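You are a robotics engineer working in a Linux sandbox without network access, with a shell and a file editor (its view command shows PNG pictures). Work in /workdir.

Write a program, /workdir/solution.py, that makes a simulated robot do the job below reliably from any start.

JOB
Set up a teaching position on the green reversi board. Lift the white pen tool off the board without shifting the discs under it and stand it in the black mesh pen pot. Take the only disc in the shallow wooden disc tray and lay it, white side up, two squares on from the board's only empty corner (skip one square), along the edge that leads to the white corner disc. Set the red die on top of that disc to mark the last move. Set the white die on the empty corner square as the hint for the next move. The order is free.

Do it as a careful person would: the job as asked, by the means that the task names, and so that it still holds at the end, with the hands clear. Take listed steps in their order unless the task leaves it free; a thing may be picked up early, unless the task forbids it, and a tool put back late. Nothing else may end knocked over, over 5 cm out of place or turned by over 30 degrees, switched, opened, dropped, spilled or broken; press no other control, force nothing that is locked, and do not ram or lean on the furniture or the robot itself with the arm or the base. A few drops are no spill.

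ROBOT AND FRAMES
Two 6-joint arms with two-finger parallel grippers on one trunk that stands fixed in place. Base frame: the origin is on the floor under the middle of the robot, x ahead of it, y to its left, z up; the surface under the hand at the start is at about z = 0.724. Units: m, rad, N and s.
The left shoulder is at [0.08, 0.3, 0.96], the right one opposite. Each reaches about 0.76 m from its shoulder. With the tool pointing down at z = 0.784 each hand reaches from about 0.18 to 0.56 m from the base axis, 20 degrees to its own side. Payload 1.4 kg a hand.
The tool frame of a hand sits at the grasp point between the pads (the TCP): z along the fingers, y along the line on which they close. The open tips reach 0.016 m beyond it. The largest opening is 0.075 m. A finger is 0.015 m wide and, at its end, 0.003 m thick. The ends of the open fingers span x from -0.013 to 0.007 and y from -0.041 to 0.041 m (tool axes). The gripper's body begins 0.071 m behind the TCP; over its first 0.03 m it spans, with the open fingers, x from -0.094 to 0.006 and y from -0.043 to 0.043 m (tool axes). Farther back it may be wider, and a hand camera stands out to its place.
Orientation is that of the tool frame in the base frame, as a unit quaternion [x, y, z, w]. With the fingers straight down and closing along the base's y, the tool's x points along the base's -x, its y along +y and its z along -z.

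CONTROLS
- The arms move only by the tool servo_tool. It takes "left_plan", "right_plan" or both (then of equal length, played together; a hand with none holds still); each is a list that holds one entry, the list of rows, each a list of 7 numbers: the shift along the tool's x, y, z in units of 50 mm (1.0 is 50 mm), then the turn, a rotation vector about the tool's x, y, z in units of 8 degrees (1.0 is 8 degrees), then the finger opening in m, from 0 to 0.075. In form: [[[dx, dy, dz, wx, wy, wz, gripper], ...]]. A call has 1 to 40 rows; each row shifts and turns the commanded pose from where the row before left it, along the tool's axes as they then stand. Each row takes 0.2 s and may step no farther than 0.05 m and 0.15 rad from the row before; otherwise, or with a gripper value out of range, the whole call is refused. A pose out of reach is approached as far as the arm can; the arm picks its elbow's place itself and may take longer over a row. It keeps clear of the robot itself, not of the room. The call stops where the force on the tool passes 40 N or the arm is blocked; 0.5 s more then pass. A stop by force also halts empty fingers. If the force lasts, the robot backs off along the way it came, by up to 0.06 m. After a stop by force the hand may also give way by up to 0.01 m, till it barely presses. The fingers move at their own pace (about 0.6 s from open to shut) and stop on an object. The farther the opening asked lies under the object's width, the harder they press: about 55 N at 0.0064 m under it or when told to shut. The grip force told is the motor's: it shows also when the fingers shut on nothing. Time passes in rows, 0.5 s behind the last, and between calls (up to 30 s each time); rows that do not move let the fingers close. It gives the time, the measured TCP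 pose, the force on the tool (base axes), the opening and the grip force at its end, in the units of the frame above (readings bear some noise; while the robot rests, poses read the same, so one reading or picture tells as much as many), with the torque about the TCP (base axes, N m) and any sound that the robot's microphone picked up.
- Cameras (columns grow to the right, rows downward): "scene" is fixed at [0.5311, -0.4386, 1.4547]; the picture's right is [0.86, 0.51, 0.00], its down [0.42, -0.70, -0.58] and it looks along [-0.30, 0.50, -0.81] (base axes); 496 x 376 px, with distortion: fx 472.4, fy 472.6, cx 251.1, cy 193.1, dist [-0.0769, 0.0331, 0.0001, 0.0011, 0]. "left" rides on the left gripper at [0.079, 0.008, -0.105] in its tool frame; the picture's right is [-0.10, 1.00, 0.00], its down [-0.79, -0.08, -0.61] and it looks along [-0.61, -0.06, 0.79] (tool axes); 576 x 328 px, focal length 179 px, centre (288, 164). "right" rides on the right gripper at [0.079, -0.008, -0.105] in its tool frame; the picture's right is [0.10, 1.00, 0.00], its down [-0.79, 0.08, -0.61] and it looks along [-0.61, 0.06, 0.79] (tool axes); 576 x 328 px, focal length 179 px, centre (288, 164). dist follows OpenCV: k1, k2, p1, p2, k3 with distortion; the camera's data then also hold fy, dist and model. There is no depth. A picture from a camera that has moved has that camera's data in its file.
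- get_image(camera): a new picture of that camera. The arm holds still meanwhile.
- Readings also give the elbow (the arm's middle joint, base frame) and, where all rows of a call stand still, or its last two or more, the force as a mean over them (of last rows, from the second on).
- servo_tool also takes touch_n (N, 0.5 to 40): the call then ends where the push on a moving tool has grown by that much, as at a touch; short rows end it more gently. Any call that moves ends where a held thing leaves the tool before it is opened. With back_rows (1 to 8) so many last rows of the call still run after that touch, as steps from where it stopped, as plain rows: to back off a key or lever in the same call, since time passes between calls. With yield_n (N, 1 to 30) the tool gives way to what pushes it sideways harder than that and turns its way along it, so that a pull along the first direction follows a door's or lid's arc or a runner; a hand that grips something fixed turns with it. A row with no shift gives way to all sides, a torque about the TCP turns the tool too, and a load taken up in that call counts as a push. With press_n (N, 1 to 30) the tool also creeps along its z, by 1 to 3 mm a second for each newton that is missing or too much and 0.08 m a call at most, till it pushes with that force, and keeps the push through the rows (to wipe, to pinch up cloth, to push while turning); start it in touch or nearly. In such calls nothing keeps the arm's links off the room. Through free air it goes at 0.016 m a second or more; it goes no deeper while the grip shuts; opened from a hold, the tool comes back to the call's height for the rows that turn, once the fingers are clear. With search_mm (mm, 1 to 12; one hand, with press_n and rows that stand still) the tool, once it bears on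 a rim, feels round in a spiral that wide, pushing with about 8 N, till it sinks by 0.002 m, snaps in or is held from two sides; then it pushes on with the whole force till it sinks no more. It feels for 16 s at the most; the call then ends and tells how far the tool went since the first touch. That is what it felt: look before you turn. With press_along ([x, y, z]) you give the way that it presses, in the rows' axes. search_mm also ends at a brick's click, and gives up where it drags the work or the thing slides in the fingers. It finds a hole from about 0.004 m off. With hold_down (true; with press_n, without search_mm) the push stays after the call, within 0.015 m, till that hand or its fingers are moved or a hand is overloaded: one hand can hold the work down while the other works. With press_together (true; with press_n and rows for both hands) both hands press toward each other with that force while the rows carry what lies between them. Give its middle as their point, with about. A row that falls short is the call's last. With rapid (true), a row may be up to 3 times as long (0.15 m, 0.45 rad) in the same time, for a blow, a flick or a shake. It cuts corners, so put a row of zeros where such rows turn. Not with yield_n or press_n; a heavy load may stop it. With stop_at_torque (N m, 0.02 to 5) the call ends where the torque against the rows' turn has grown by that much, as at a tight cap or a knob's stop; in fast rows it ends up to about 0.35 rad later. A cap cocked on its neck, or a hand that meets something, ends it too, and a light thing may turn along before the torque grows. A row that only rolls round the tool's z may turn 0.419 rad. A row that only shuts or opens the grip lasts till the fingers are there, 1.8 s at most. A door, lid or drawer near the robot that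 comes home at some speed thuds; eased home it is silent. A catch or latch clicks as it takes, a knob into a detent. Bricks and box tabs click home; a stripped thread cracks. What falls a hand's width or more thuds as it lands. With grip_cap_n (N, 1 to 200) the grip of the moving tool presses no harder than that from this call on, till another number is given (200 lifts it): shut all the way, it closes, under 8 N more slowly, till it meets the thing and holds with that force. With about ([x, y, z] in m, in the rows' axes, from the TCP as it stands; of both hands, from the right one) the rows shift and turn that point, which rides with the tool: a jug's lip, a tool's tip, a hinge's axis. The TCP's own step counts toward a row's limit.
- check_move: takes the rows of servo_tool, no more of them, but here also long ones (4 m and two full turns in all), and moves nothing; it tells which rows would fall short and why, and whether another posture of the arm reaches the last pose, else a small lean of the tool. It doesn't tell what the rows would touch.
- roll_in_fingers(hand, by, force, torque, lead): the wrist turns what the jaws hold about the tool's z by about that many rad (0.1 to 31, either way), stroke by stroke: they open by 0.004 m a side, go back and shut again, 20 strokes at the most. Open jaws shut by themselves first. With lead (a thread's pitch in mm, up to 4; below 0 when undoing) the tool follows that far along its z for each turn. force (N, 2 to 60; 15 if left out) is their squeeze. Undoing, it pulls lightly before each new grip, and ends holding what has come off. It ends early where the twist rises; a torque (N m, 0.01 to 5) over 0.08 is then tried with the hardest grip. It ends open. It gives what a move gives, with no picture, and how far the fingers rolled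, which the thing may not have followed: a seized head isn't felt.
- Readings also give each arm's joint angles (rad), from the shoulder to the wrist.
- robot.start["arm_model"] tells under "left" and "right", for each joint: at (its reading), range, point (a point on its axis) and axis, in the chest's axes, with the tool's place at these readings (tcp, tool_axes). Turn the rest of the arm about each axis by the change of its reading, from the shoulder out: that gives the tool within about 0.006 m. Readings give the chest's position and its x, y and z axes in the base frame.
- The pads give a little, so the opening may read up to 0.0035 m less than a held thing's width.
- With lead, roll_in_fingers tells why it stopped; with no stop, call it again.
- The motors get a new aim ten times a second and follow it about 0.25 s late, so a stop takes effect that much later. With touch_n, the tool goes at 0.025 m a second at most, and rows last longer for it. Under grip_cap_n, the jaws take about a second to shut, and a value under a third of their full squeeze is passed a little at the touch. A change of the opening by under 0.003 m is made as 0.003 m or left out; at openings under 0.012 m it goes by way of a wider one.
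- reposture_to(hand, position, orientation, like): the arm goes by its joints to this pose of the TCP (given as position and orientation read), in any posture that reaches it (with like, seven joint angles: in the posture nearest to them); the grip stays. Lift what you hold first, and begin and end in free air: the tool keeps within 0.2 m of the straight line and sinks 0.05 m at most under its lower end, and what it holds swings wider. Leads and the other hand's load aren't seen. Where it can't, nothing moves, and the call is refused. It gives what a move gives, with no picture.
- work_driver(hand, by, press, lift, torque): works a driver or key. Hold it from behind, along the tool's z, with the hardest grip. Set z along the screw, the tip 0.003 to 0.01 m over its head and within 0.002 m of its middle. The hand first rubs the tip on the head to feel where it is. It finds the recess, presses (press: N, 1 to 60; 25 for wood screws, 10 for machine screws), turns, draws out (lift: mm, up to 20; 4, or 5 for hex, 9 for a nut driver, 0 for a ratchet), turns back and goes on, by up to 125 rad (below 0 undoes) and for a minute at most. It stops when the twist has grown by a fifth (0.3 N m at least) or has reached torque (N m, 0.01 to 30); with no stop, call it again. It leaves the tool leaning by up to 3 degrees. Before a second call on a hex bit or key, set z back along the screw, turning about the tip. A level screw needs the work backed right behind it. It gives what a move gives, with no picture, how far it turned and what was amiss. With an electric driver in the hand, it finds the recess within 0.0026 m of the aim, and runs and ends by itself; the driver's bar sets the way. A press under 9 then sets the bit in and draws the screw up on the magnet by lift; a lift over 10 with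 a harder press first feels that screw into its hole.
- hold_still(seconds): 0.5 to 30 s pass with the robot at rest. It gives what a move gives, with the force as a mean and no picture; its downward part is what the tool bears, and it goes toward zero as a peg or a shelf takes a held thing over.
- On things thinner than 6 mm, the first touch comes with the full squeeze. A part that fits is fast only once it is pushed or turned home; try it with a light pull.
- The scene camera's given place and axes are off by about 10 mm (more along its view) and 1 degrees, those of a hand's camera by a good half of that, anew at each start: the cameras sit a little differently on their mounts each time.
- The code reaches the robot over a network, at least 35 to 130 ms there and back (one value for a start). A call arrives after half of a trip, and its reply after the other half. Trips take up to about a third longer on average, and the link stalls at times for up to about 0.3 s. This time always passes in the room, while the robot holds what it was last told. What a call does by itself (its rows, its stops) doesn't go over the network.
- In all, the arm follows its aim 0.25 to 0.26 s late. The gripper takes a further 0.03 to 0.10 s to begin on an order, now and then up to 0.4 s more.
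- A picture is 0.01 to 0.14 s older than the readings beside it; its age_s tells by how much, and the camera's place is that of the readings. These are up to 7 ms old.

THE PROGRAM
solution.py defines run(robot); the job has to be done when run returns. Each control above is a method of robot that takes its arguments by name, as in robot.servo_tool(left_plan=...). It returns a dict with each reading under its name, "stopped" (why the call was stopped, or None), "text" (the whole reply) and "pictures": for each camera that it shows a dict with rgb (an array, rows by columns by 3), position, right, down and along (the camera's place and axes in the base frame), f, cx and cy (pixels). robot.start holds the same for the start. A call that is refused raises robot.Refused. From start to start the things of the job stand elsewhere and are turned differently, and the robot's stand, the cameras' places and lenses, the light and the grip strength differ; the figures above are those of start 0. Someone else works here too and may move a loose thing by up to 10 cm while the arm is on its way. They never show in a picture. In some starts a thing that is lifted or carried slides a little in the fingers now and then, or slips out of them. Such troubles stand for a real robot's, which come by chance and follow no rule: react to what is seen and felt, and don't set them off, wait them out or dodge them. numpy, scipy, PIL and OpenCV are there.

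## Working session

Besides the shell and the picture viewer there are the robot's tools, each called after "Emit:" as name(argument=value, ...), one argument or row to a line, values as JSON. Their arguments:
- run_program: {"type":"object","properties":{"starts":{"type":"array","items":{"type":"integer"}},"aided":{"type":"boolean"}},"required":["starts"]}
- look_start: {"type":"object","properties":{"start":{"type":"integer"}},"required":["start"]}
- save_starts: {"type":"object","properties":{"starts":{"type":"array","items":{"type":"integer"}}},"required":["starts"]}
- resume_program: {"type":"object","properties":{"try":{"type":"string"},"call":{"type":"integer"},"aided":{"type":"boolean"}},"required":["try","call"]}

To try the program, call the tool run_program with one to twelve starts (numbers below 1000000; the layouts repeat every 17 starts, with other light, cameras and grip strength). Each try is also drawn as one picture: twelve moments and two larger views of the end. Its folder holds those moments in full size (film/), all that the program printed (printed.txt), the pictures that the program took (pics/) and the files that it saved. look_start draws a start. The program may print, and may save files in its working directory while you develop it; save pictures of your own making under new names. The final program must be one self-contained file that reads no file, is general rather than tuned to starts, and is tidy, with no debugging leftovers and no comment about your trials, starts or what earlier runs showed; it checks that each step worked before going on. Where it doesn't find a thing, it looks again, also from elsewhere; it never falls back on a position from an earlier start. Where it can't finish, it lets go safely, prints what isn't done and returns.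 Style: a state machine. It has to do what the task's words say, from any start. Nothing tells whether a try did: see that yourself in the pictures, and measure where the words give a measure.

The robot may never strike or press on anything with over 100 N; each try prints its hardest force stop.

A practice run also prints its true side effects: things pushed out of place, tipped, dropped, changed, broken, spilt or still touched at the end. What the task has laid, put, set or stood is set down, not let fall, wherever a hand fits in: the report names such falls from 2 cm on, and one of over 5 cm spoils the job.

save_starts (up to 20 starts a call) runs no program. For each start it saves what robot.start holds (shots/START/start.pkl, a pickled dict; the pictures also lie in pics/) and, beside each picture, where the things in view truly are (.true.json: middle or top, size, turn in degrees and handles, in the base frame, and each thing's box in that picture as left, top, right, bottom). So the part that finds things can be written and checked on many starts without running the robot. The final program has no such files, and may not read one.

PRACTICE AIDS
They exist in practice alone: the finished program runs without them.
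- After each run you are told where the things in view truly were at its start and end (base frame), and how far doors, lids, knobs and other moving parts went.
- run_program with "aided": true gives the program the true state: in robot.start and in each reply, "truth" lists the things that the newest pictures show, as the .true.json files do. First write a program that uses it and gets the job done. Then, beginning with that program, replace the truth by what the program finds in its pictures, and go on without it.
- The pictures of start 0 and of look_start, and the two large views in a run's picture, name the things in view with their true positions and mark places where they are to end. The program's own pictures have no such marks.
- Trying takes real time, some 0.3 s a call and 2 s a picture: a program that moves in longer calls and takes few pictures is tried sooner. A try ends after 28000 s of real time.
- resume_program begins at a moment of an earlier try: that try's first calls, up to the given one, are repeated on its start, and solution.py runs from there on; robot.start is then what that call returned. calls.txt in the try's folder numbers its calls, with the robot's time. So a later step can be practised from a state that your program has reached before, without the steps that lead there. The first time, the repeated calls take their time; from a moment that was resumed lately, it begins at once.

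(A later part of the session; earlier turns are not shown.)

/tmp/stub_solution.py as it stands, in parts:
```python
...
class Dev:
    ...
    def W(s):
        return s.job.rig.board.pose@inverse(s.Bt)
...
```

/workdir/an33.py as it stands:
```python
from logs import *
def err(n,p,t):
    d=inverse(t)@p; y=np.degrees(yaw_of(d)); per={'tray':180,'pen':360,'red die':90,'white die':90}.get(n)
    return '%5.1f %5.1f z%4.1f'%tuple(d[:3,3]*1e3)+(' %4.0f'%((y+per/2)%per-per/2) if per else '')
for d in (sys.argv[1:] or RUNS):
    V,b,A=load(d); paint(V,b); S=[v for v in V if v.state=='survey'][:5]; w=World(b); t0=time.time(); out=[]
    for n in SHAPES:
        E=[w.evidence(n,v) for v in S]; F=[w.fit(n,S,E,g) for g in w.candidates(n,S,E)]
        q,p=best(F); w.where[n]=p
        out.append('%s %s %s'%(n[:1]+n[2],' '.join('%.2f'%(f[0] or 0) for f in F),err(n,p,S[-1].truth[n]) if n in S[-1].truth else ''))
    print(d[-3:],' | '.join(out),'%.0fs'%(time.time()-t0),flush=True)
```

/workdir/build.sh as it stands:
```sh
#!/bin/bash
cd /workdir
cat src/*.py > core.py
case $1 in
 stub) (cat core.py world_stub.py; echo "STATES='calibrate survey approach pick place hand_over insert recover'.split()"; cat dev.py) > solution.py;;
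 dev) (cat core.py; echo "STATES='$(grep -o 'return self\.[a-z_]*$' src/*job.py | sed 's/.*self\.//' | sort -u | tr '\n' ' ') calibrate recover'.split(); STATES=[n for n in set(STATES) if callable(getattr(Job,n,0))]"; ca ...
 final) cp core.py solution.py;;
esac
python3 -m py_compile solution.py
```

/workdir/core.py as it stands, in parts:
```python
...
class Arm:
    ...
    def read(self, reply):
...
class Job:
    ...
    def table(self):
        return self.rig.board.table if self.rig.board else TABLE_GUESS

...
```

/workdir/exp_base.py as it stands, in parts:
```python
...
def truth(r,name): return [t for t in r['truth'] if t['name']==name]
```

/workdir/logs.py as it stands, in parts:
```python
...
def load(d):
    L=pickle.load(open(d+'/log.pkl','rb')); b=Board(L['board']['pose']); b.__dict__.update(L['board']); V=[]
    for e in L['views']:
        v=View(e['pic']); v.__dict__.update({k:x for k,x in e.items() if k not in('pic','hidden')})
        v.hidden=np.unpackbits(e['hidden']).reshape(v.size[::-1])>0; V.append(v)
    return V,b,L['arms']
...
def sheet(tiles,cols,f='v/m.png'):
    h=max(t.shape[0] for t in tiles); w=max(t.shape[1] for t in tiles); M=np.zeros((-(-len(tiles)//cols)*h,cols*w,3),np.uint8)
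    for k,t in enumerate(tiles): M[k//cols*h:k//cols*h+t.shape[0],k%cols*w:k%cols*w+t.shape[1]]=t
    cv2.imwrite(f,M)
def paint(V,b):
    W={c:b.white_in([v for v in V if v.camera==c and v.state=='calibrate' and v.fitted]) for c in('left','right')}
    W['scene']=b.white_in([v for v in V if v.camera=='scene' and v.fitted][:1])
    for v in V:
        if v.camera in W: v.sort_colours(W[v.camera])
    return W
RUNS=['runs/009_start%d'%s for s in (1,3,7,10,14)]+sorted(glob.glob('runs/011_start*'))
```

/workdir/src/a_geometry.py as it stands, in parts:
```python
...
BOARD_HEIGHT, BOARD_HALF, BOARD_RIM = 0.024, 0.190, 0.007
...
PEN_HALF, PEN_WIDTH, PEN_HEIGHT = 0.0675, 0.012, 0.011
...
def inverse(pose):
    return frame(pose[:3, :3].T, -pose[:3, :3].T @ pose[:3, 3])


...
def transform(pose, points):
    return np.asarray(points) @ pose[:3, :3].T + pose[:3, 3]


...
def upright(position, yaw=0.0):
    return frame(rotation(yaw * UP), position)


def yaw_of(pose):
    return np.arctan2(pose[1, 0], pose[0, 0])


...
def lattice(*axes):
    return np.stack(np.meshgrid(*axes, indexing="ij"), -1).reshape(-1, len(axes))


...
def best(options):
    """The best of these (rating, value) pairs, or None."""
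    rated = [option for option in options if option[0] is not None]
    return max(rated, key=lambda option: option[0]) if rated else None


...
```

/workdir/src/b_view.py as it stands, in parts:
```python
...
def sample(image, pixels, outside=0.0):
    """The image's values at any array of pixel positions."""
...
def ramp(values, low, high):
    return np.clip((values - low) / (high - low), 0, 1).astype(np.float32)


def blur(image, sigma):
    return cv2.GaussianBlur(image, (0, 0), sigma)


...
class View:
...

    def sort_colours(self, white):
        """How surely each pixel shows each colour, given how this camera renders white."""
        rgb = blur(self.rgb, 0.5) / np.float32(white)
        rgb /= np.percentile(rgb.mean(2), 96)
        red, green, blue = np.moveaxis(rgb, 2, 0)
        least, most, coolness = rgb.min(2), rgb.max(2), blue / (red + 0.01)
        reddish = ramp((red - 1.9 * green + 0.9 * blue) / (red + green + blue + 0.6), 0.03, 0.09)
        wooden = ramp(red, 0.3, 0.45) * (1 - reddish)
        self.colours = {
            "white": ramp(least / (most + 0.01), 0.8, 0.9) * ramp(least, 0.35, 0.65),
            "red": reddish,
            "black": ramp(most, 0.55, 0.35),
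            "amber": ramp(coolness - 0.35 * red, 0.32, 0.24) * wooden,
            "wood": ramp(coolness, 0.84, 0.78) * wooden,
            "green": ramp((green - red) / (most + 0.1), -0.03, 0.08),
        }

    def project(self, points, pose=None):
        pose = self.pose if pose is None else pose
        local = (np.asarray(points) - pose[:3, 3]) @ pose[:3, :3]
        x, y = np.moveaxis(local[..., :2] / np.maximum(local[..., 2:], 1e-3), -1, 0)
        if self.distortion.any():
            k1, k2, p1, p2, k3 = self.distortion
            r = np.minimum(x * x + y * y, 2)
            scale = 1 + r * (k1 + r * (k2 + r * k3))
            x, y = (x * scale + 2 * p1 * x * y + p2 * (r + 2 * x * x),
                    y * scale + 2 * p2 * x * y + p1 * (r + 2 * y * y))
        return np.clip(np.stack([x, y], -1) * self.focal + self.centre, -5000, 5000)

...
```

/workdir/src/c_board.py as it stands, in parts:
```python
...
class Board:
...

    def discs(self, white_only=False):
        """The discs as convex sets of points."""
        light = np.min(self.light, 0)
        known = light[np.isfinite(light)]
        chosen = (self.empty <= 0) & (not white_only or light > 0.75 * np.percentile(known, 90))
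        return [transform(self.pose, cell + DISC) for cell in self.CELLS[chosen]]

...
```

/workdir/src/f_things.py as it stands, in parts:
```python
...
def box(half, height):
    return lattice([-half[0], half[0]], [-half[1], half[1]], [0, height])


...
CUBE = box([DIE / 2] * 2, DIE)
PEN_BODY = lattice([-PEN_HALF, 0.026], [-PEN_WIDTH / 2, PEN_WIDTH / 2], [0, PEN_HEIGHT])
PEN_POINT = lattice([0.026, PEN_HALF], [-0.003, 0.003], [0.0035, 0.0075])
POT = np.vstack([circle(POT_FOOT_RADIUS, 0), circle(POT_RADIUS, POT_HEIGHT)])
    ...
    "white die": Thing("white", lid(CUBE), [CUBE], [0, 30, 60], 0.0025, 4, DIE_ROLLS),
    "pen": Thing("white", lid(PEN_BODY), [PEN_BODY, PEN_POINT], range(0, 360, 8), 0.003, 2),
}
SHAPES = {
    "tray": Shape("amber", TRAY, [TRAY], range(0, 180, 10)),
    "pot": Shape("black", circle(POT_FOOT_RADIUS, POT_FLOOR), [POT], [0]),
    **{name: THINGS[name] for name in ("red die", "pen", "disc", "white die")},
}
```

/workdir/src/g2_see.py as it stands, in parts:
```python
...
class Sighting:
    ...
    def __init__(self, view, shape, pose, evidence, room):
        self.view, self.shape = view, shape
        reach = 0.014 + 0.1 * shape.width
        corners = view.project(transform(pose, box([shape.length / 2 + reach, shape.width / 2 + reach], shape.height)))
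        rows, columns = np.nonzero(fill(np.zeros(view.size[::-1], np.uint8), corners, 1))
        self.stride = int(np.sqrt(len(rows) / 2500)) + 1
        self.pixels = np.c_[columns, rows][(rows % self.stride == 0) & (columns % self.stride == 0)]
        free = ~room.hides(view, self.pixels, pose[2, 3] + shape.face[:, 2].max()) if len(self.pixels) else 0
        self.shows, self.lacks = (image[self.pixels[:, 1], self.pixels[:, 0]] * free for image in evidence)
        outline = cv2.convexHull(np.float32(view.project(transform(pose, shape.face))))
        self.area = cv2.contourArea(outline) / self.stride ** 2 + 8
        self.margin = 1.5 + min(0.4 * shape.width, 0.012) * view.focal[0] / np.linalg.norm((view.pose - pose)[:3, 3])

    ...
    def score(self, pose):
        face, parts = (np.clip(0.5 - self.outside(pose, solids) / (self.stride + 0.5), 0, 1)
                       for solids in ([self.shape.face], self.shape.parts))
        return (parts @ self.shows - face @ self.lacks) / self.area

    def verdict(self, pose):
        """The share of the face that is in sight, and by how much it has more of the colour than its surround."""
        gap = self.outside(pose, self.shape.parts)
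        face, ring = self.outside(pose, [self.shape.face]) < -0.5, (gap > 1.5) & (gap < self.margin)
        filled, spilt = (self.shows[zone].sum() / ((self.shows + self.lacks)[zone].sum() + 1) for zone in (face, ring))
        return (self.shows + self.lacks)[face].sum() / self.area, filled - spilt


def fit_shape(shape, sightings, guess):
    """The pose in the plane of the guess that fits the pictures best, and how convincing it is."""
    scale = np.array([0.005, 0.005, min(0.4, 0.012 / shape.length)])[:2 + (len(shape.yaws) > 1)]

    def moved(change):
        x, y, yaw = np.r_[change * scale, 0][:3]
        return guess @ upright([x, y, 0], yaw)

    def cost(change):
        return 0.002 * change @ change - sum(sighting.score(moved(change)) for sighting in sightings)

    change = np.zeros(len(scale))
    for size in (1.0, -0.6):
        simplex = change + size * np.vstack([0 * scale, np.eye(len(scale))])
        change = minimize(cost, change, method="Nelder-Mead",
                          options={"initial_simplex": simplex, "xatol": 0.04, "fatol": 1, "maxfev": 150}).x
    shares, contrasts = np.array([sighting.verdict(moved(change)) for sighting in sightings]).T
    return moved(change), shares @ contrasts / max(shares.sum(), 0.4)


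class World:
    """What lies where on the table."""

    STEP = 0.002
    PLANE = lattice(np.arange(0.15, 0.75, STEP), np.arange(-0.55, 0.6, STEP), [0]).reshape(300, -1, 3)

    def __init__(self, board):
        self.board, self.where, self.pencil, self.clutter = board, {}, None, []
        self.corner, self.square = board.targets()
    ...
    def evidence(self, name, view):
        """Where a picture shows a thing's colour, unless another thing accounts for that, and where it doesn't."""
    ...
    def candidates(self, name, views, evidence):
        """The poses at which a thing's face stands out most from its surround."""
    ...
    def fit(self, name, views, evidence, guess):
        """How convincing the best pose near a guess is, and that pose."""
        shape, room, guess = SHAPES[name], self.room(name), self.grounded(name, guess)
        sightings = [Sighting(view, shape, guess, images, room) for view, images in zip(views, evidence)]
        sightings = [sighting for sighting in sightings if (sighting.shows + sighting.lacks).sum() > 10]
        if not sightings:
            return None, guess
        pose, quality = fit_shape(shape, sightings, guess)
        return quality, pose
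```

View /workdir/v/m.png

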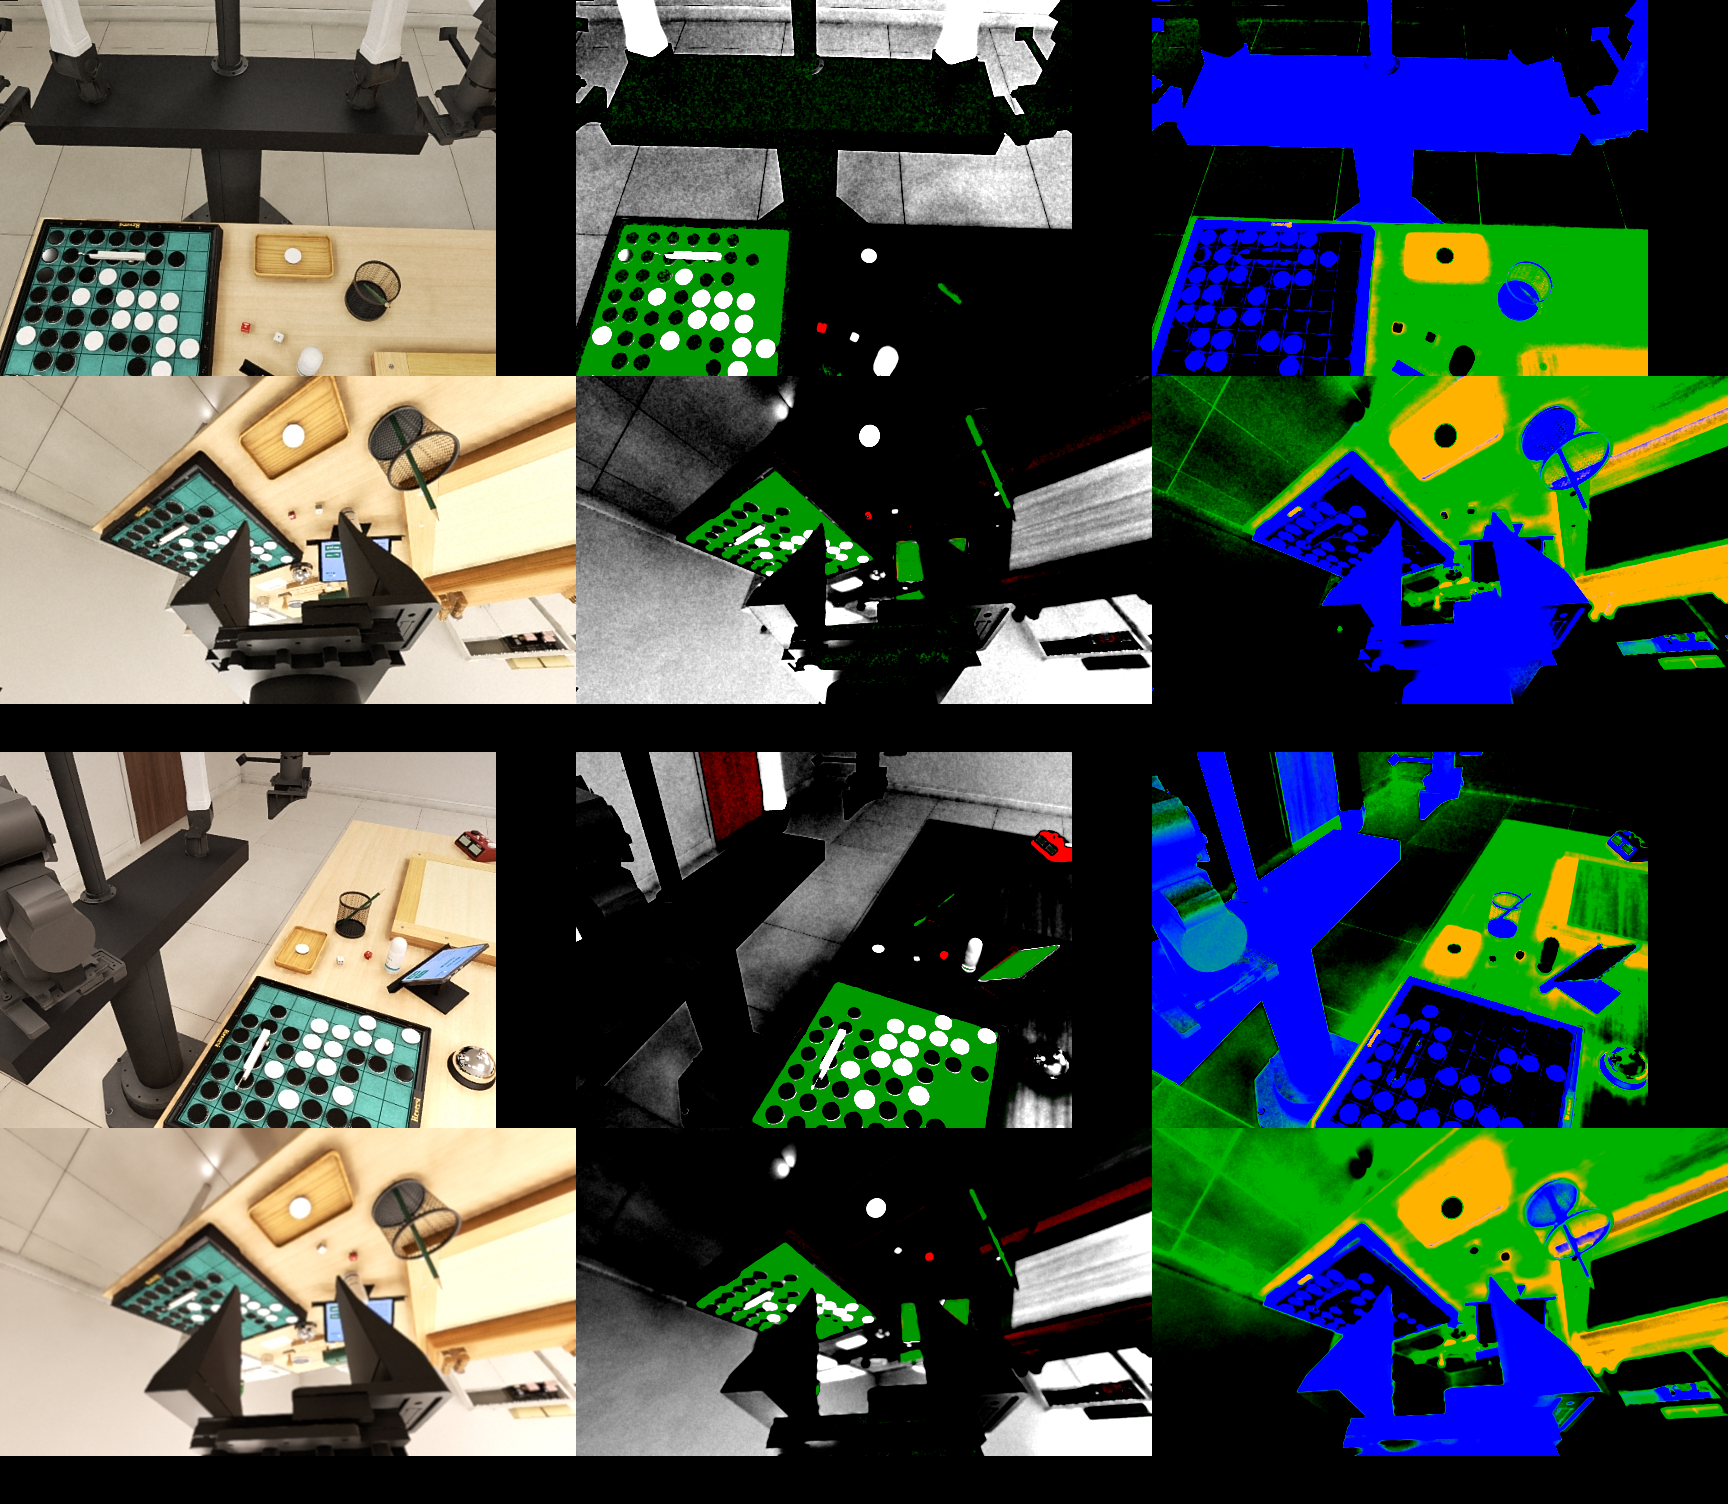

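```bash
cd /workdir && python3 - <<'E'
s=open('src/c_board.py').read()
new='''    def table_beside(self, view):
        """Points on the bare table: of the strips beside the board, the one that looks most like wood."""
        strip = lattice(np.arange(-0.16, 0.17, 0.008), BOARD_HALF + np.arange(0.02, 0.22, 0.008), [-BOARD_HEIGHT])
        strips = [transform(self.pose @ upright([0, 0, 0], quarter * np.pi / 2), strip) for quarter in range(4)]
        return max(strips, key=lambda points: (sample(view.rgb, view.project(points)) @ [1, 0, -1]).sum())

    def discs(self, white_only=False):'''
s=s.replace("    def discs(self, white_only=False):",new); open('src/c_board.py','w').write(s)
s=open('src/b_view.py').read()
old=s[s.index("    def sort_colours"):s.index("    def project")]
new='''    def sort_colours(self, white, table):
        """How surely each pixel shows each colour, given this camera's white and some points on the table."""
        rgb = blur(self.rgb, 0.5) / np.float32(white)
        rgb /= np.percentile(rgb.mean(2), 96)
        red, green, blue = np.moveaxis(rgb, 2, 0)
        most, coolness = rgb.max(2), blue / (red + 0.01)
        spots = self.project(table)
        wood = sample(coolness, spots)[sample(red, spots) > 0.7]
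        wood = np.clip(np.percentile(wood, 60), 0.62, 0.85) if len(wood) > 200 else 0.73
        paleness = (coolness - wood) / (1 - wood)
        reddish = ramp((red - 1.9 * green + 0.9 * blue) / (red + green + blue + 0.6), 0.03, 0.09)
        wooden = ramp(red, 0.3, 0.45) * (1 - reddish)
        self.colours = {
            "white": ramp(paleness, 0.3, 0.65) * ramp(red / (most + 0.01), 0.7, 0.85) * ramp(blue, 0.35, 0.65),
            "red": reddish,
            "black": ramp(most, 0.55, 0.35),
            "amber": ramp(coolness / wood - 0.5 * red, 0.42, 0.3) * wooden,
            "wood": ramp(paleness, 0.4, 0.2) * wooden,
            "green": ramp((green - red) / (most + 0.1), -0.03, 0.08),
        }

'''
s=s.replace(old,new); open('src/b_view.py','w').write(s)
s=open('logs.py').read()
s=s.replace("    for v in V:\n        if v.camera in W: v.sort_colours(W[v.camera])","    T=b.table_beside([v for v in V if v.camera=='scene' and v.fitted][0])\n    for v in V:\n        if v.camera in W: v.sort_colours(W[v.camera],T)"); open('logs.py','w').write(s)
E
./build.sh final; python3 an33.py | cut -c1-290
cat > an34.py <<'E'
from logs import *
T=[]
for d in ('runs/011_start102','runs/011_start104','runs/009_start7'):
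    V,b,A=load(d); paint(V,b)
    P=[v for v in V if v.state=='survey'][:1]+[v for v in V if v.state=='calibrate' and v.camera=='right'][3:4]+[v for v in V if v.name=='pen' and v.state in('approach','pick')][:2]
    for v in P:
        t=v.truth['pen']@upright([0,-0.002,0]); g=lattice(np.arange(-0.02,0.02,0.0002),np.arange(-0.08,0.08,0.0002),[0.008])[:,[1,0,2]]
        p=v.project(transform(t,g)).reshape(200,800,2); im=np.uint8(sample(v.rgb,p)[...,::-1]); w=np.uint8(255*sample(v.colours['white'],p))
        for x in range(0,800,50): im[:6,x]=(0,255,255)
        T+=[im[30:170],np.dstack([w]*3)[30:170]]
sheet(T,2)
E
python3 an34.py
```

```text
rt1 ta 0.72 0.54 0.52  -3.0  -0.4 z 0.0    0 | pt 0.86 0.47 -0.01  -1.7   0.2 z 0.0 | rd 0.68 0.00 0.06   1.2   0.5 z 0.0   -4 | pn 0.95 0.64 0.50   1.2  -1.8 z 0.3   -0 | ds 0.95 0.48 0.36  -0.6   0.3 z 0.5 | wi 0.83 0.48 0.35  -0.5   0.5 z 0.0    4 2s
rt3 ta 0.60 0.42 0.40  -2.7  -2.9 z 0.0   -1 | pt 0.82 0.37 0.16  -1.6   0.1 z 0.0 | rd 0.68 0.04 0.15   0.4   1.3 z 0.0   22 | pn 0.92 0.34 0.58   2.1  -1.0 z 0.3   -0 | ds 0.89 0.48 0.66  -0.2   0.6 z 0.5 | wi 0.74 0.26 0.36  -0.6  -2.0 z 0.0   -5 2s
rt7 ta 0.82 0.06 0.03  -0.7  -0.8 z 0.0    0 | pt 0.85 0.56 0.46  -1.7   1.4 z 0.0 | rd 0.79 0.00 0.00   0.9  -0.2 z 0.0   -4 | pn 0.92 0.46 0.56   0.8  -2.2 z 0.3   -0 | ds 0.99 0.36 0.71   0.0   0.2 z 0.5 | wi 0.93 0.35 0.16   0.0   0.3 z 0.0    1 2s
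t10 ta 0.77 0.31 0.31  -1.1  -0.5 z 0.0    0 | pt 0.87 0.55 0.24  -1.6   0.2 z 0.0 | rd 0.74 0.06 0.00  -0.4   0.8 z 0.0   -5 | pn 0.90 0.50 0.35 -38.1  -1.7 z 0.3  180 | ds 0.98 0.66 0.66  -0.2   0.2 z 0.5 | wi 0.88 0.62 0.46  -0.9  -0.0 z 0.0   -1 2s
t14 ta 0.80 0.27 0.28  -0.5   0.3 z 0.0    0 | pt 0.89 0.68 -0.06  -1.2  -1.5 z 0.0 | rd 0.72 0.00 0.08   1.0   0.0 z 0.0   -5 | pn 0.90 0.73 0.00   1.2  -2.2 z 0.3   -1 | ds 0.97 0.51 0.52  -0.3   0.3 z 0.5 | wi 0.90 0.36 0.57   0.7   0.4 z 0.0    0 2s
100 ta 0.85 0.16 0.07  -1.1  -0.1 z 0.0    0 | pt 0.88 0.54 0.54  -1.0  -3.5 z 0.0 | rd 0.81 0.00 0.00   0.4  -0.3 z 0.0    9 | pn 0.94 0.55 0.36 -39.1  -2.5 z 0.3  180 | ds 0.99 0.38 0.39  -0.3   0.0 z 0.5 | wi 0.95 0.48 0.35  -0.5  -0.8 z 0.0   -1 2s
101 ta 0.75 0.31 0.18  -1.0  -0.7 z 0.0    0 | pt 0.83 0.32 0.49  -0.3  -1.3 z 0.0 | rd 0.74 0.13 0.10   0.5   0.6 z 0.0  -11 | pn 0.90 0.45 0.24 -39.8  -1.8 z 0.3  179 | ds 0.99 0.27 0.34  -0.0   0.1 z 0.5 | wi 0.87 0.12 0.20  -0.2  -0.1 z 0.0   -1 2s
102 ta 0.82 0.44 0.33  -0.4   0.6 z 0.0   -0 | pt 0.82 0.65 0.31  -0.3   0.7 z 0.0 | rd 0.79 0.00 0.00   0.0   0.8 z 0.0    4 | pn 0.93 0.95 0.60 -23.2 396.6 z-30.0  176 | ds 0.97 0.61 0.43   0.1  -0.1 z 0.5 | wi 0.89 0.59 0.00   0.8   0.5 z 0.0    2 2s
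103 ta 0.84 0.45 0.40  -1.5  -0.2 z 0.0   -0 | pt 0.87 0.41 0.26  -1.6  -2.1 z 0.0 | rd 0.66 0.00 0.00   0.1   0.6 z 0.0  -19 | pn 0.92 0.55 0.23   1.6  -2.0 z 0.3   -0 | ds 0.98 0.49 0.41  -0.2  -0.0 z 0.5 | wi 0.89 0.23 0.39  -0.1   0.6 z 0.0    0 2s
104 ta 0.80 0.59 0.54  -1.0   0.6 z 0.0   -0 | pt 0.89 0.56 0.45  -1.5  -2.2 z 0.0 | rd 0.62 0.00 0.00   0.5  -1.1 z 0.0   -1 | pn 0.89 0.57 0.42 -38.7  -1.7 z 0.3  179 | ds 0.97 0.55 0.61  -0.2   0.1 z 0.5 | wi 0.89 0.75 0.30  -0.5  -0.8 z 0.0    0 2s
105 ta 0.82 0.27 0.21  -1.0  -0.5 z 0.0   -0 | pt 0.85 0.55 0.32   0.9  -2.7 z 0.0 | rd 0.75 0.00 0.75   0.7   0.2 z 0.0   11 | pn 0.90 0.62 0.29 -36.6  -1.1 z 0.3  179 | ds 0.96 0.05 0.32  -0.0  -0.4 z 0.5 | wi 0.91 0.45 0.37   0.0  -0.4 z 0.0   -4 2s
106 ta 0.84 0.31 0.17  -1.0  -1.0 z 0.0   -0 | pt 0.89 0.36 0.42  -0.5  -2.9 z 0.0 | rd 0.76 0.00 0.00  -0.6  -0.1 z 0.0   -3 | pn 0.95 0.67 0.62   1.7  -1.9 z 0.3   -0 | ds 0.97 0.33 0.36  -0.5   0.0 z 0.5 | wi 0.92 0.53 0.52   0.6  -0.3 z 0.0    3 2s
107 ta 0.69 0.50 0.37  -2.5  -0.4 z 0.0   -0 | pt 0.84 0.57 0.42  -0.8  -1.7 z 0.0 | rd 0.74 0.00 0.00   1.3  -0.4 z 0.0    7 | pn 0.96 0.38 0.53   2.7  -1.5 z 0.3    0 | ds 0.98 0.24 0.21  -0.2   0.1 z 0.5 | wi 0.93 0.04 0.27  -0.2  -0.5 z 0.0   -1 2s
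108 ta 0.84 0.34 0.39  -0.7   0.6 z 0.0   -1 | pt 0.77 0.55 0.41  -1.8   2.1 z 0.0 | rd 0.74 0.00 0.00   0.3   1.5 z 0.0   -4 | pn 0.91 0.55 0.55 -40.1  -2.8 z 0.3  179 | ds 0.98 0.32 0.58  -0.2  -0.1 z 0.5 | wi 0.84 0.29 0.50   1.6  -0.1 z 0.0    2 2s
109 ta 0.75 0.37 0.28  -1.3  -0.2 z 0.0   -0 | pt 0.80 0.49 0.52  -0.6   0.2 z 0.0 | rd 0.84 0.00 0.00   0.4  -0.2 z 0.0   -4 | pn 0.94 0.45 0.68  -0.2  -2.3 z 0.3   -0 | ds 0.98 0.57 0.68  -0.0   0.2 z 0.5 | wi 0.92 0.17 0.32   0.3   0.6 z 0.0   -1 2s
110 ta 0.83 -0.03 0.03  -0.7  -0.4 z 0.0    0 | pt 0.85 0.50 0.43  -2.3  -0.5 z 0.0 | rd 0.72 0.00 0.05  -0.2  -1.9 z 0.0   19 | pn 0.91 0.49 0.53 -40.4  -2.0 z 0.3  180 | ds 0.99 0.46 0.30  -0.5   0.2 z 0.5 | wi 0.89 0.34 0.35  -0.7  -0.3 z 0.0   -1 2s
115 ta 0.70 0.47 0.34  -4.9  -1.8 z 0.0    0 | pt 0.71 0.56 0.40  -1.1   1.3 z 0.0 | rd 0.72 0.01 0.00   1.0  -0.4 z 0.0   15 | pn 0.91 0.45 0.53 -38.9  -2.0 z 0.3  179 | ds 0.93 0.38 0.23  -0.6   0.6 z 0.5 | wi 0.86 0.25 0.29  -0.5   1.2 z 0.0    4 3s
```

View /workdir/v/m.png

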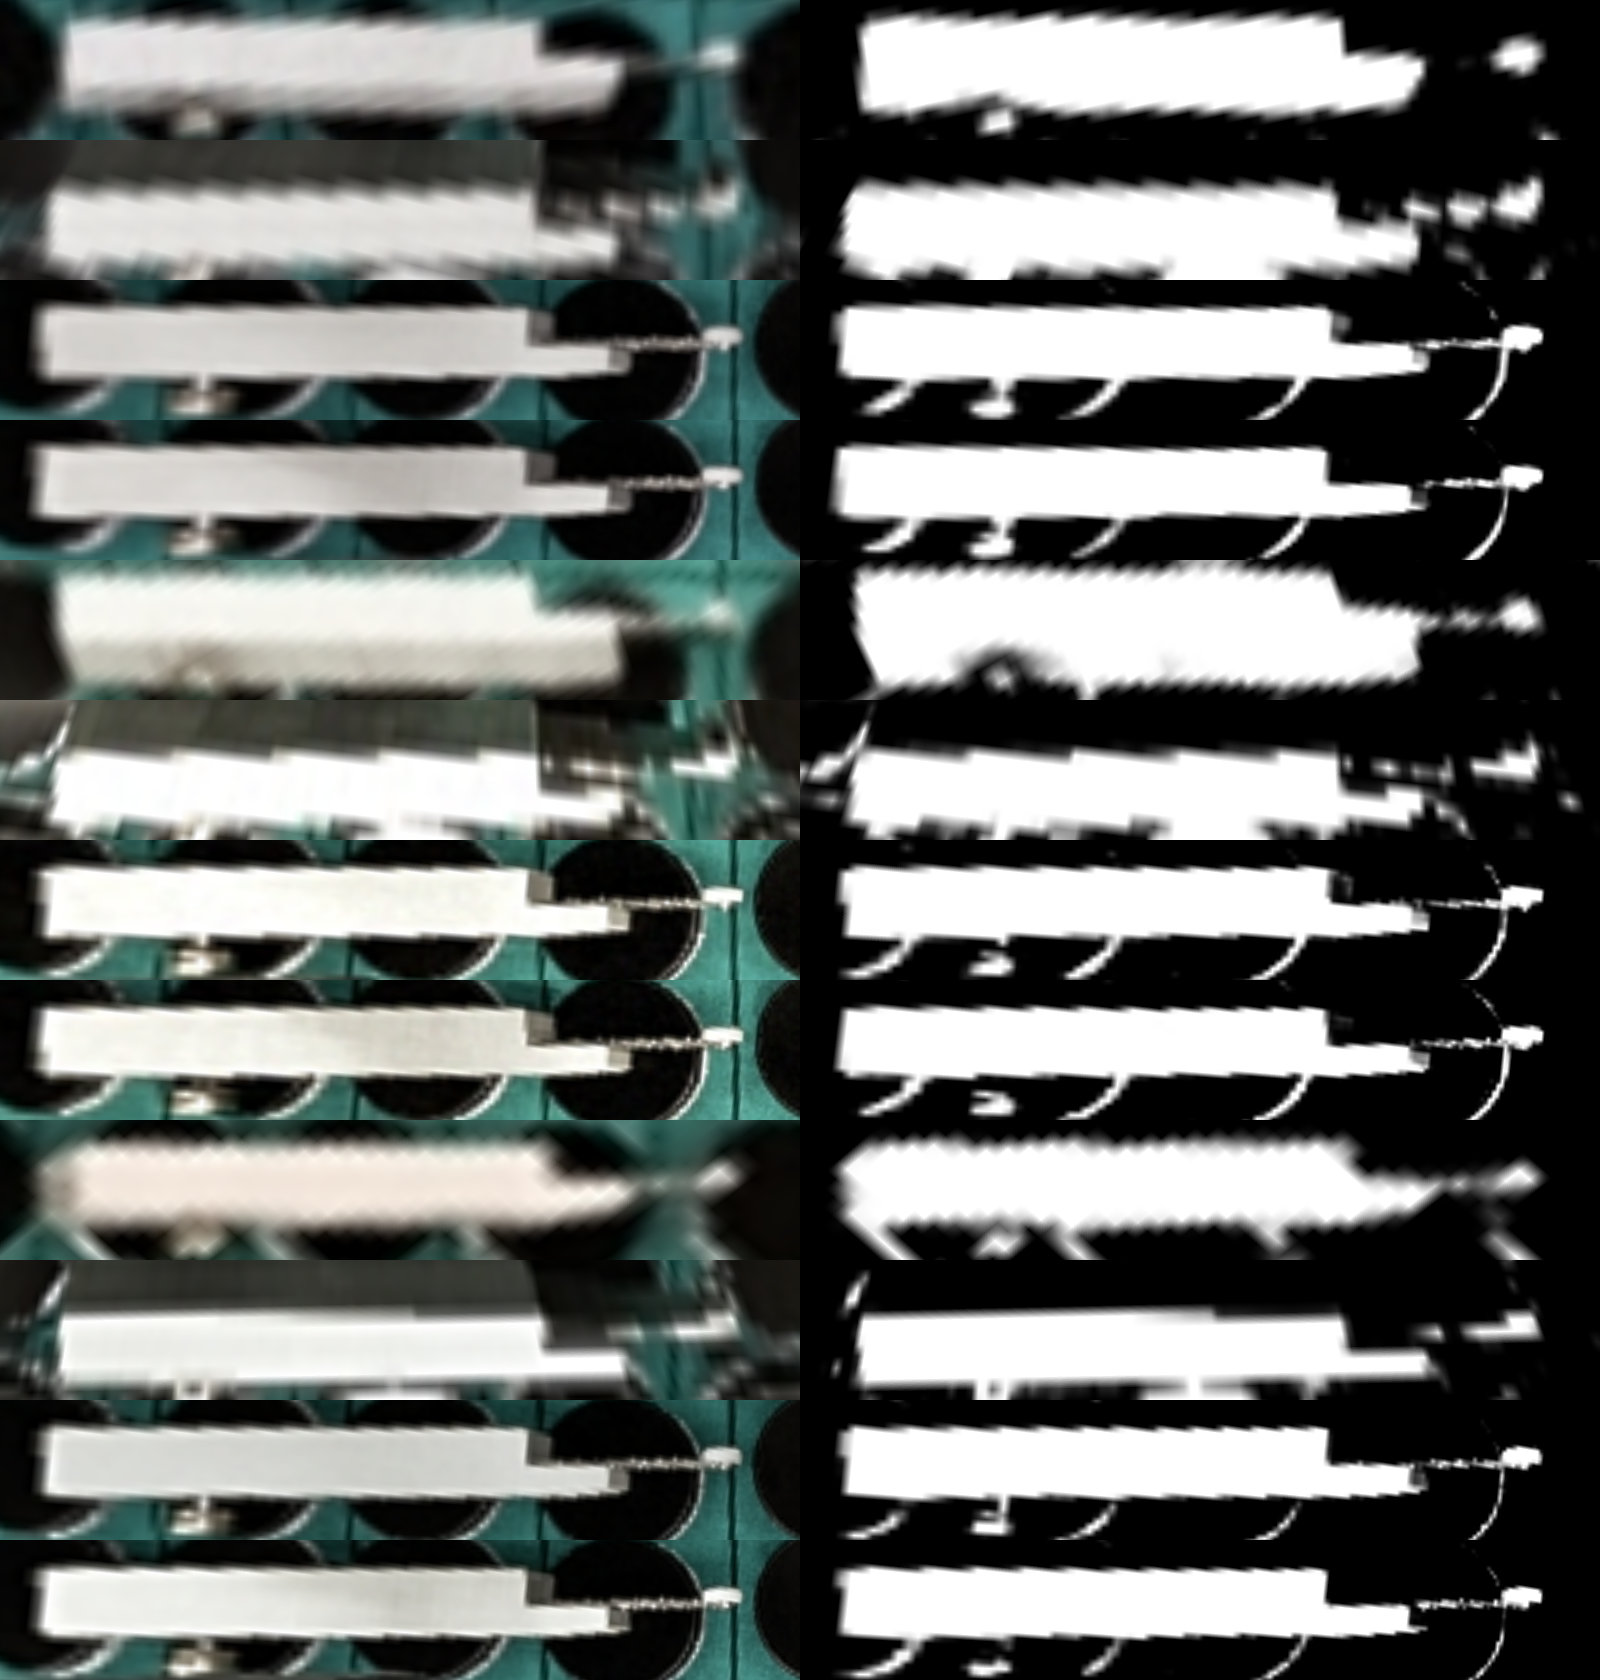

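```bash
cd /workdir && python3 - <<'E'
s=open('src/f_things.py').read()
s=s.replace('''PEN_BODY = lattice([-PEN_HALF, 0.026], [-PEN_WIDTH / 2, PEN_WIDTH / 2], [0, PEN_HEIGHT])
PEN_POINT = lattice([0.026, PEN_HALF], [-0.003, 0.003], [0.0035, 0.0075])''','''PEN_BODY = lattice([-PEN_HALF, 0.029], [-PEN_WIDTH / 2, PEN_WIDTH / 2], [0, PEN_HEIGHT])
PEN_POINT = np.vstack([lattice([0.029, 0.046], [-PEN_WIDTH / 2, PEN_WIDTH / 2], [0, PEN_HEIGHT]),
                       lattice([PEN_HALF], [-0.002, 0.002], [0.0035, 0.0075])])''')
s=s.replace("range(0, 360, 8)","range(0, 180, 6)")
open('src/f_things.py','w').write(s)
s=open('src/g2_see.py').read()
old=s[s.index("def fit_shape"):s.index("class World")]
new='''def fit_shape(shape, sightings, guess, turns):
    """The pose in the plane of the guess that fits the pictures best, starting from each of these turns."""
    scale = np.array([0.005, 0.005, min(0.4, 0.012 / shape.length)])[:2 + (len(shape.yaws) > 1)]
    middle = upright(shape.face.mean(0))

    def moved(change, turn):
        x, y, yaw = np.r_[change * scale, 0][:3]
        return guess @ middle @ upright([x, y, 0], yaw + turn) @ inverse(middle)

    def cost(change, turn):
        return 0.002 * change @ change - sum(sighting.score(moved(change, turn)) for sighting in sightings)

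    def descend(turn):
        change = np.zeros(len(scale))
        for size in (1.0, -0.6):
            simplex = change + size * np.vstack([0 * scale, np.eye(len(scale))])
            change = minimize(cost, change, (turn,), "Nelder-Mead",
                              options={"initial_simplex": simplex, "xatol": 0.04, "fatol": 1, "maxfev": 150}).x
        return -cost(change, turn), moved(change, turn)

    return best(map(descend, turns))[1]


'''
s=s.replace(old,new)
old=s[s.index("        pose, quality = fit_shape"):]
new='''        pose = fit_shape(shape, sightings, guess, {"pen": (0, np.pi), "red die": (0, 0.6), "white die": (0, 0.6)}.get(name, (0,)))
        shares, contrasts = np.array([sighting.verdict(pose) for sighting in sightings]).T
        self.dbg = shares, contrasts
        return shares @ contrasts / max(shares.sum(), 0.4 * min(len(views), 4)), pose


'''
s=s.replace(old,new)
old=s[s.index("        reach = 0.014"):s.index("        rows, columns")]
new='''        middle = shape.face.mean(0) * [1, 1, 0]
        half = abs(shape.points - middle).max(0)[:2] + 0.014 + 0.1 * shape.width
        corners = view.project(transform(pose, middle + box(half, shape.height)))
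'''
s=s.replace(old,new)
open('src/g2_see.py','w').write(s)
E
./build.sh final
cat > an33.py <<'E'
from logs import *
def err(n,p,t):
    d=inverse(t)@p; y=np.degrees(yaw_of(d)); per={'tray':180,'pen':360,'red die':90,'white die':90}.get(n)
    return '%4.1f %4.1f'%tuple(d[:2,3]*1e3)+(' %3.0f'%((y+per/2)%per-per/2) if per else '')
if __name__=='__main__':
  T=[]
  for d in (sys.argv[1:] or RUNS):
    V,b,A=load(d); paint(V,b); S=[v for v in V if v.state=='survey'][:5]; w=World(b); t0=time.time(); out=[]; fp=[]
    for n in SHAPES:
        E=[w.evidence(n,v) for v in S]; F=[w.fit(n,S,E,g)+w.dbg for g in w.candidates(n,S,E)]
        F=sorted([f for f in F if f[0]],key=lambda f:-f[0]); q,p=F[0][:2]; w.where[n]=p
        out.append('%s %s %s'%(n[:1]+n[2],' '.join('%.2f'%f[0] for f in F[:2]),err(n,p,S[-1].truth[n]) if n in S[-1].truth else ''))
        for f in F[1:]:
            if f[0]>0.52: fp.append('     %s %.2f at %s %s %s'%(n,f[0],(f[1][:3,3]-w.corner)*1e3,f[2],f[3]))
    print(d[-3:],' | '.join(out),'%.0fs'%(time.time()-t0),flush=True); T+=fp
  print('\n'.join(sorted(T)))
E
python3 an33.py
```

```text
rt1 ta 0.72 0.54 -3.0 -0.4   0 | pt 0.86 0.47 -1.7  0.2 | rd 0.68 0.06  1.2  0.5  -4 | pn 0.96 0.60 -0.5 -1.7   0 | ds 0.95 0.12 -0.6  0.3 | wi 0.83 0.12 -0.5  0.5   4 3s
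rt3 ta 0.60 0.42 -2.7 -2.9  -1 | pt 0.82 0.37 -1.6  0.1 | rd 0.68 0.15  0.4  1.3  22 | pn 0.93 0.46  1.0 -0.6   0 | ds 0.89 0.29 -0.2  0.6 | wi 0.74 0.29 -0.6 -2.0  -5 3s
rt7 ta 0.82 0.06 -0.7 -0.8   0 | pt 0.85 0.46 -1.7  1.4 | rd 0.78  0.9 -0.3  -4 | pn 0.93 0.50 -1.0 -2.1  -0 | ds 0.99 0.23  0.0  0.2 | wi 0.93 0.30  0.0  0.3   1 3s
t10 ta 0.77 0.31 -1.1 -0.5   0 | pt 0.87 0.29 -1.6  0.2 | rd 0.74 0.05 -0.4  0.8  -5 | pn 0.95 0.40 -0.3 -1.8   0 | ds 0.98 0.20 -0.2  0.2 | wi 0.88 0.19 -0.9 -0.0  -1 3s
t14 ta 0.80 0.27 -0.5  0.3   0 | pt 0.89 0.55 -1.2 -1.5 | rd 0.72 0.06  1.1  0.1  -5 | pn 0.90 0.20  0.2 -2.0  -0 | ds 0.97 0.23 -0.3  0.3 | wi 0.90 0.36  0.7  0.4   0 3s
100 ta 0.85 0.14 -1.1 -0.1   0 | pt 0.88 0.54 -1.0 -3.5 | rd 0.81  0.4 -0.3   9 | pn 0.97 0.56  0.1 -2.4  -0 | ds 0.99 0.10 -0.3  0.0 | wi 0.95 0.35 -0.5 -0.8  -1 3s
101 ta 0.75 0.31 -1.0 -0.7   0 | pt 0.83 0.49 -0.3 -1.3 | rd 0.74 0.13  0.5  0.6 -11 | pn 0.95 0.42 -0.7 -1.9   0 | ds 0.99 0.34 -0.0  0.1 | wi 0.87 0.06 -0.2 -0.1  -1 3s
102 ta 0.80 0.44 -0.4  0.6  -0 | pt 0.82 0.65 -0.3  0.7 | rd 0.79  0.0  0.8   3 | pn 0.95 0.75  0.6 -2.8  -0 | ds 0.59 0.18  0.1 -0.1 | wi 0.89 0.43  0.7  0.6   2 3s
103 ta 0.84 0.45 -1.5 -0.2  -0 | pt 0.87 0.41 -1.6 -2.1 | rd 0.66  0.2  0.4 -19 | pn 0.93 0.58  0.3 -1.9  -0 | ds 0.98 0.22 -0.2 -0.0 | wi 0.89 0.18 -0.1  0.6   0 3s
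104 ta 0.80 0.59 -1.0  0.6  -0 | pt 0.89 0.50 -1.5 -2.2 | rd 0.62  0.5 -0.8  -2 | pn 0.91 0.57  0.3 -2.3  -1 | ds 0.97 0.29 -0.2  0.1 | wi 0.88 0.27 -0.7 -0.7   6 3s
105 ta 0.82 0.27 -1.0 -0.5  -0 | pt 0.85 0.55  0.9 -2.7 | rd 0.75 0.75  0.7  0.2  11 | pn 0.96 0.74  0.3 -1.6  -0 | ds 0.96 0.08 -0.0 -0.4 | wi 0.91 0.41 -0.0 -0.4  -5 3s
106 ta 0.84 0.31 -1.0 -1.0  -0 | pt 0.89 0.42 -0.5 -2.9 | rd 0.76 -0.6 -0.1  -4 | pn 0.96 0.63  0.4 -2.0  -0 | ds 0.97 0.13 -0.5  0.0 | wi 0.92 0.30  0.6 -0.3   3 3s
107 ta 0.69 0.50 -2.5 -0.4  -0 | pt 0.84 0.57 -0.8 -1.7 | rd 0.74  1.3 -0.4   7 | pn 0.96 0.45  1.0 -1.6  -0 | ds 0.98 0.06 -0.2  0.1 | wi 0.93 0.13 -0.3 -0.6  -1 3s
108 ta 0.84 0.39 -0.7  0.6  -1 | pt 0.77 0.55 -1.8  2.1 | rd 0.74  0.3  1.5  -4 | pn 0.95 0.52 -0.1 -3.1  -0 | ds 0.98 0.58 -0.2 -0.1 | wi 0.84 0.50  1.6 -0.1   2 3s
109 ta 0.75 0.37 -1.3 -0.2  -0 | pt 0.80 0.52 -0.6  0.2 | rd 0.83  0.4 -0.2  -3 | pn 0.95 0.68 -1.1 -2.3  -0 | ds 0.98 0.34 -0.0  0.2 | wi 0.92 0.08  0.3  0.6  -1 3s
110 ta 0.83 0.03 -0.7 -0.4   0 | pt 0.85 0.50 -2.3 -0.5 | rd 0.72 0.05 -0.3 -1.9  19 | pn 0.94 0.51 -0.6 -2.1  -0 | ds 0.99 0.17 -0.5  0.2 | wi 0.89 0.26 -0.7 -0.3  -1 3s
115 ta 0.70 0.47 -4.9 -1.8   0 | pt 0.71 0.56 -1.1  1.3 | rd 0.73 0.00  0.7 -0.5  13 | pn 0.94 0.46 -0.6 -2.3  -0 | ds 0.93 0.28 -0.6  0.6 | wi 0.86 0.13 -0.5  1.2   4 3s
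     disc 0.58 at [ 452.  -196.3  -24. ] [0.  0.6 0.6 0.5 0.4] [0.5 0.7 0.5 0.5 0.5]
     pen 0.52 at [ 180.4 -343.2    6.3] [0.6 0.2 0.4 0.1] [0.4 0.8 0.8 0.3]
     pen 0.56 at [ 113.3 -342.5    6.3] [0.6 0.4 0.4 0.2] [0.3 0.8 0.8 0.5]
     pen 0.57 at [ 163.7 -104.4    6.3] [0.6 0.7 0.5 0.5] [0.3 0.6 0.7 0.6]
     pen 0.58 at [ 129.4 -340.2    6.3] [0.8 0.1 0.4 0.2] [0.5 0.6 0.7 0.8]
     pen 0.60 at [ 104.  -339.8    6.3] [0.  0.4 0.5 0.3] [0.  0.7 0.8 0.8]
     pen 0.60 at [130.9 -76.5   6.3] [0.8 0.  0.6 0.2 0.6] [0.5 0.  0.5 0.9 0.6]
     pen 0.61 at [ 162.4 -102.3    6.3] [0.6 0.  0.7 0.5 0.6] [0.4 0.  0.6 0.8 0.7]
     pen 0.63 at [ 163.4 -115.2    6.3] [0.7 0.  0.7 0.3 0.4] [0.5 0.5 0.7 0.7 0.7]
     pen 0.68 at [228.6 -30.7   6.3] [0.5 0.  0.5 0.  0.5] [0.6 0.  0.6 0.7 0.8]
     pen 0.74 at [  84.5 -346.3    6.3] [0.7 0.2 0.4 0.3] [0.7 0.7 0.8 0.8]
     pen 0.75 at [ 440.4 -178.5  -24. ] [0.5 0.4 0.4 0. ] [1.  1.  0.9 0. ]
     pot 0.54 at [226.5 372.4 -24. ] [0.1 0.9 0.9 0.9 0. ] [ 0.   0.4  0.6  0.7 -0.2]
     pot 0.55 at [232.9 366.2 -24. ] [0.  0.2 0.5 0.9 0.1] [-0.   0.3  0.6  0.6  0.4]
     pot 0.55 at [372.2   3.4 -24. ] [0.  0.5 0.1 0.4 0.3] [0.  0.6 0.6 0.7 0.8]
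     pot 0.55 at [403.4  -4.6 -24. ] [0.8 0.8 0.7 0.8 0.8] [0.3 0.6 0.7 0.7 0.5]
     pot 0.56 at [321.8 220.6 -24. ] [0.  0.8 0.7 0.  0.8] [0.  0.9 0.8 0.3 0. ]
     pot 0.57 at [226.9 369.8 -24. ] [0.  0.3 0.5 0.9 0.2] [0.  0.6 0.6 0.6 0.4]
     pot 0.65 at [379.2   3.7 -24. ] [0.7 0.1 0.6 0.5] [0.6 0.7 0.6 0.7]
     red die 0.75 at [179.6 233.4 -24. ] [0.8 0.8 0.6 0.9 0.9] [0.8 0.6 0.8 0.7 0.7]
     tray 0.54 at [240.7 483.1 -24. ] [0.5 0.9 0.8 0.9 0. ] [0.7 0.6 0.6 0.4 0. ]
     tray 0.54 at [248.1 652.  -24. ] [0.  0.7 0.9 0. ] [0.  0.6 0.5 0.1]
     tray 0.59 at [246.6 471.2 -24. ] [0.4 0.9 0.9 0.9 0. ] [0.5 0.6 0.6 0.6 0. ]
```

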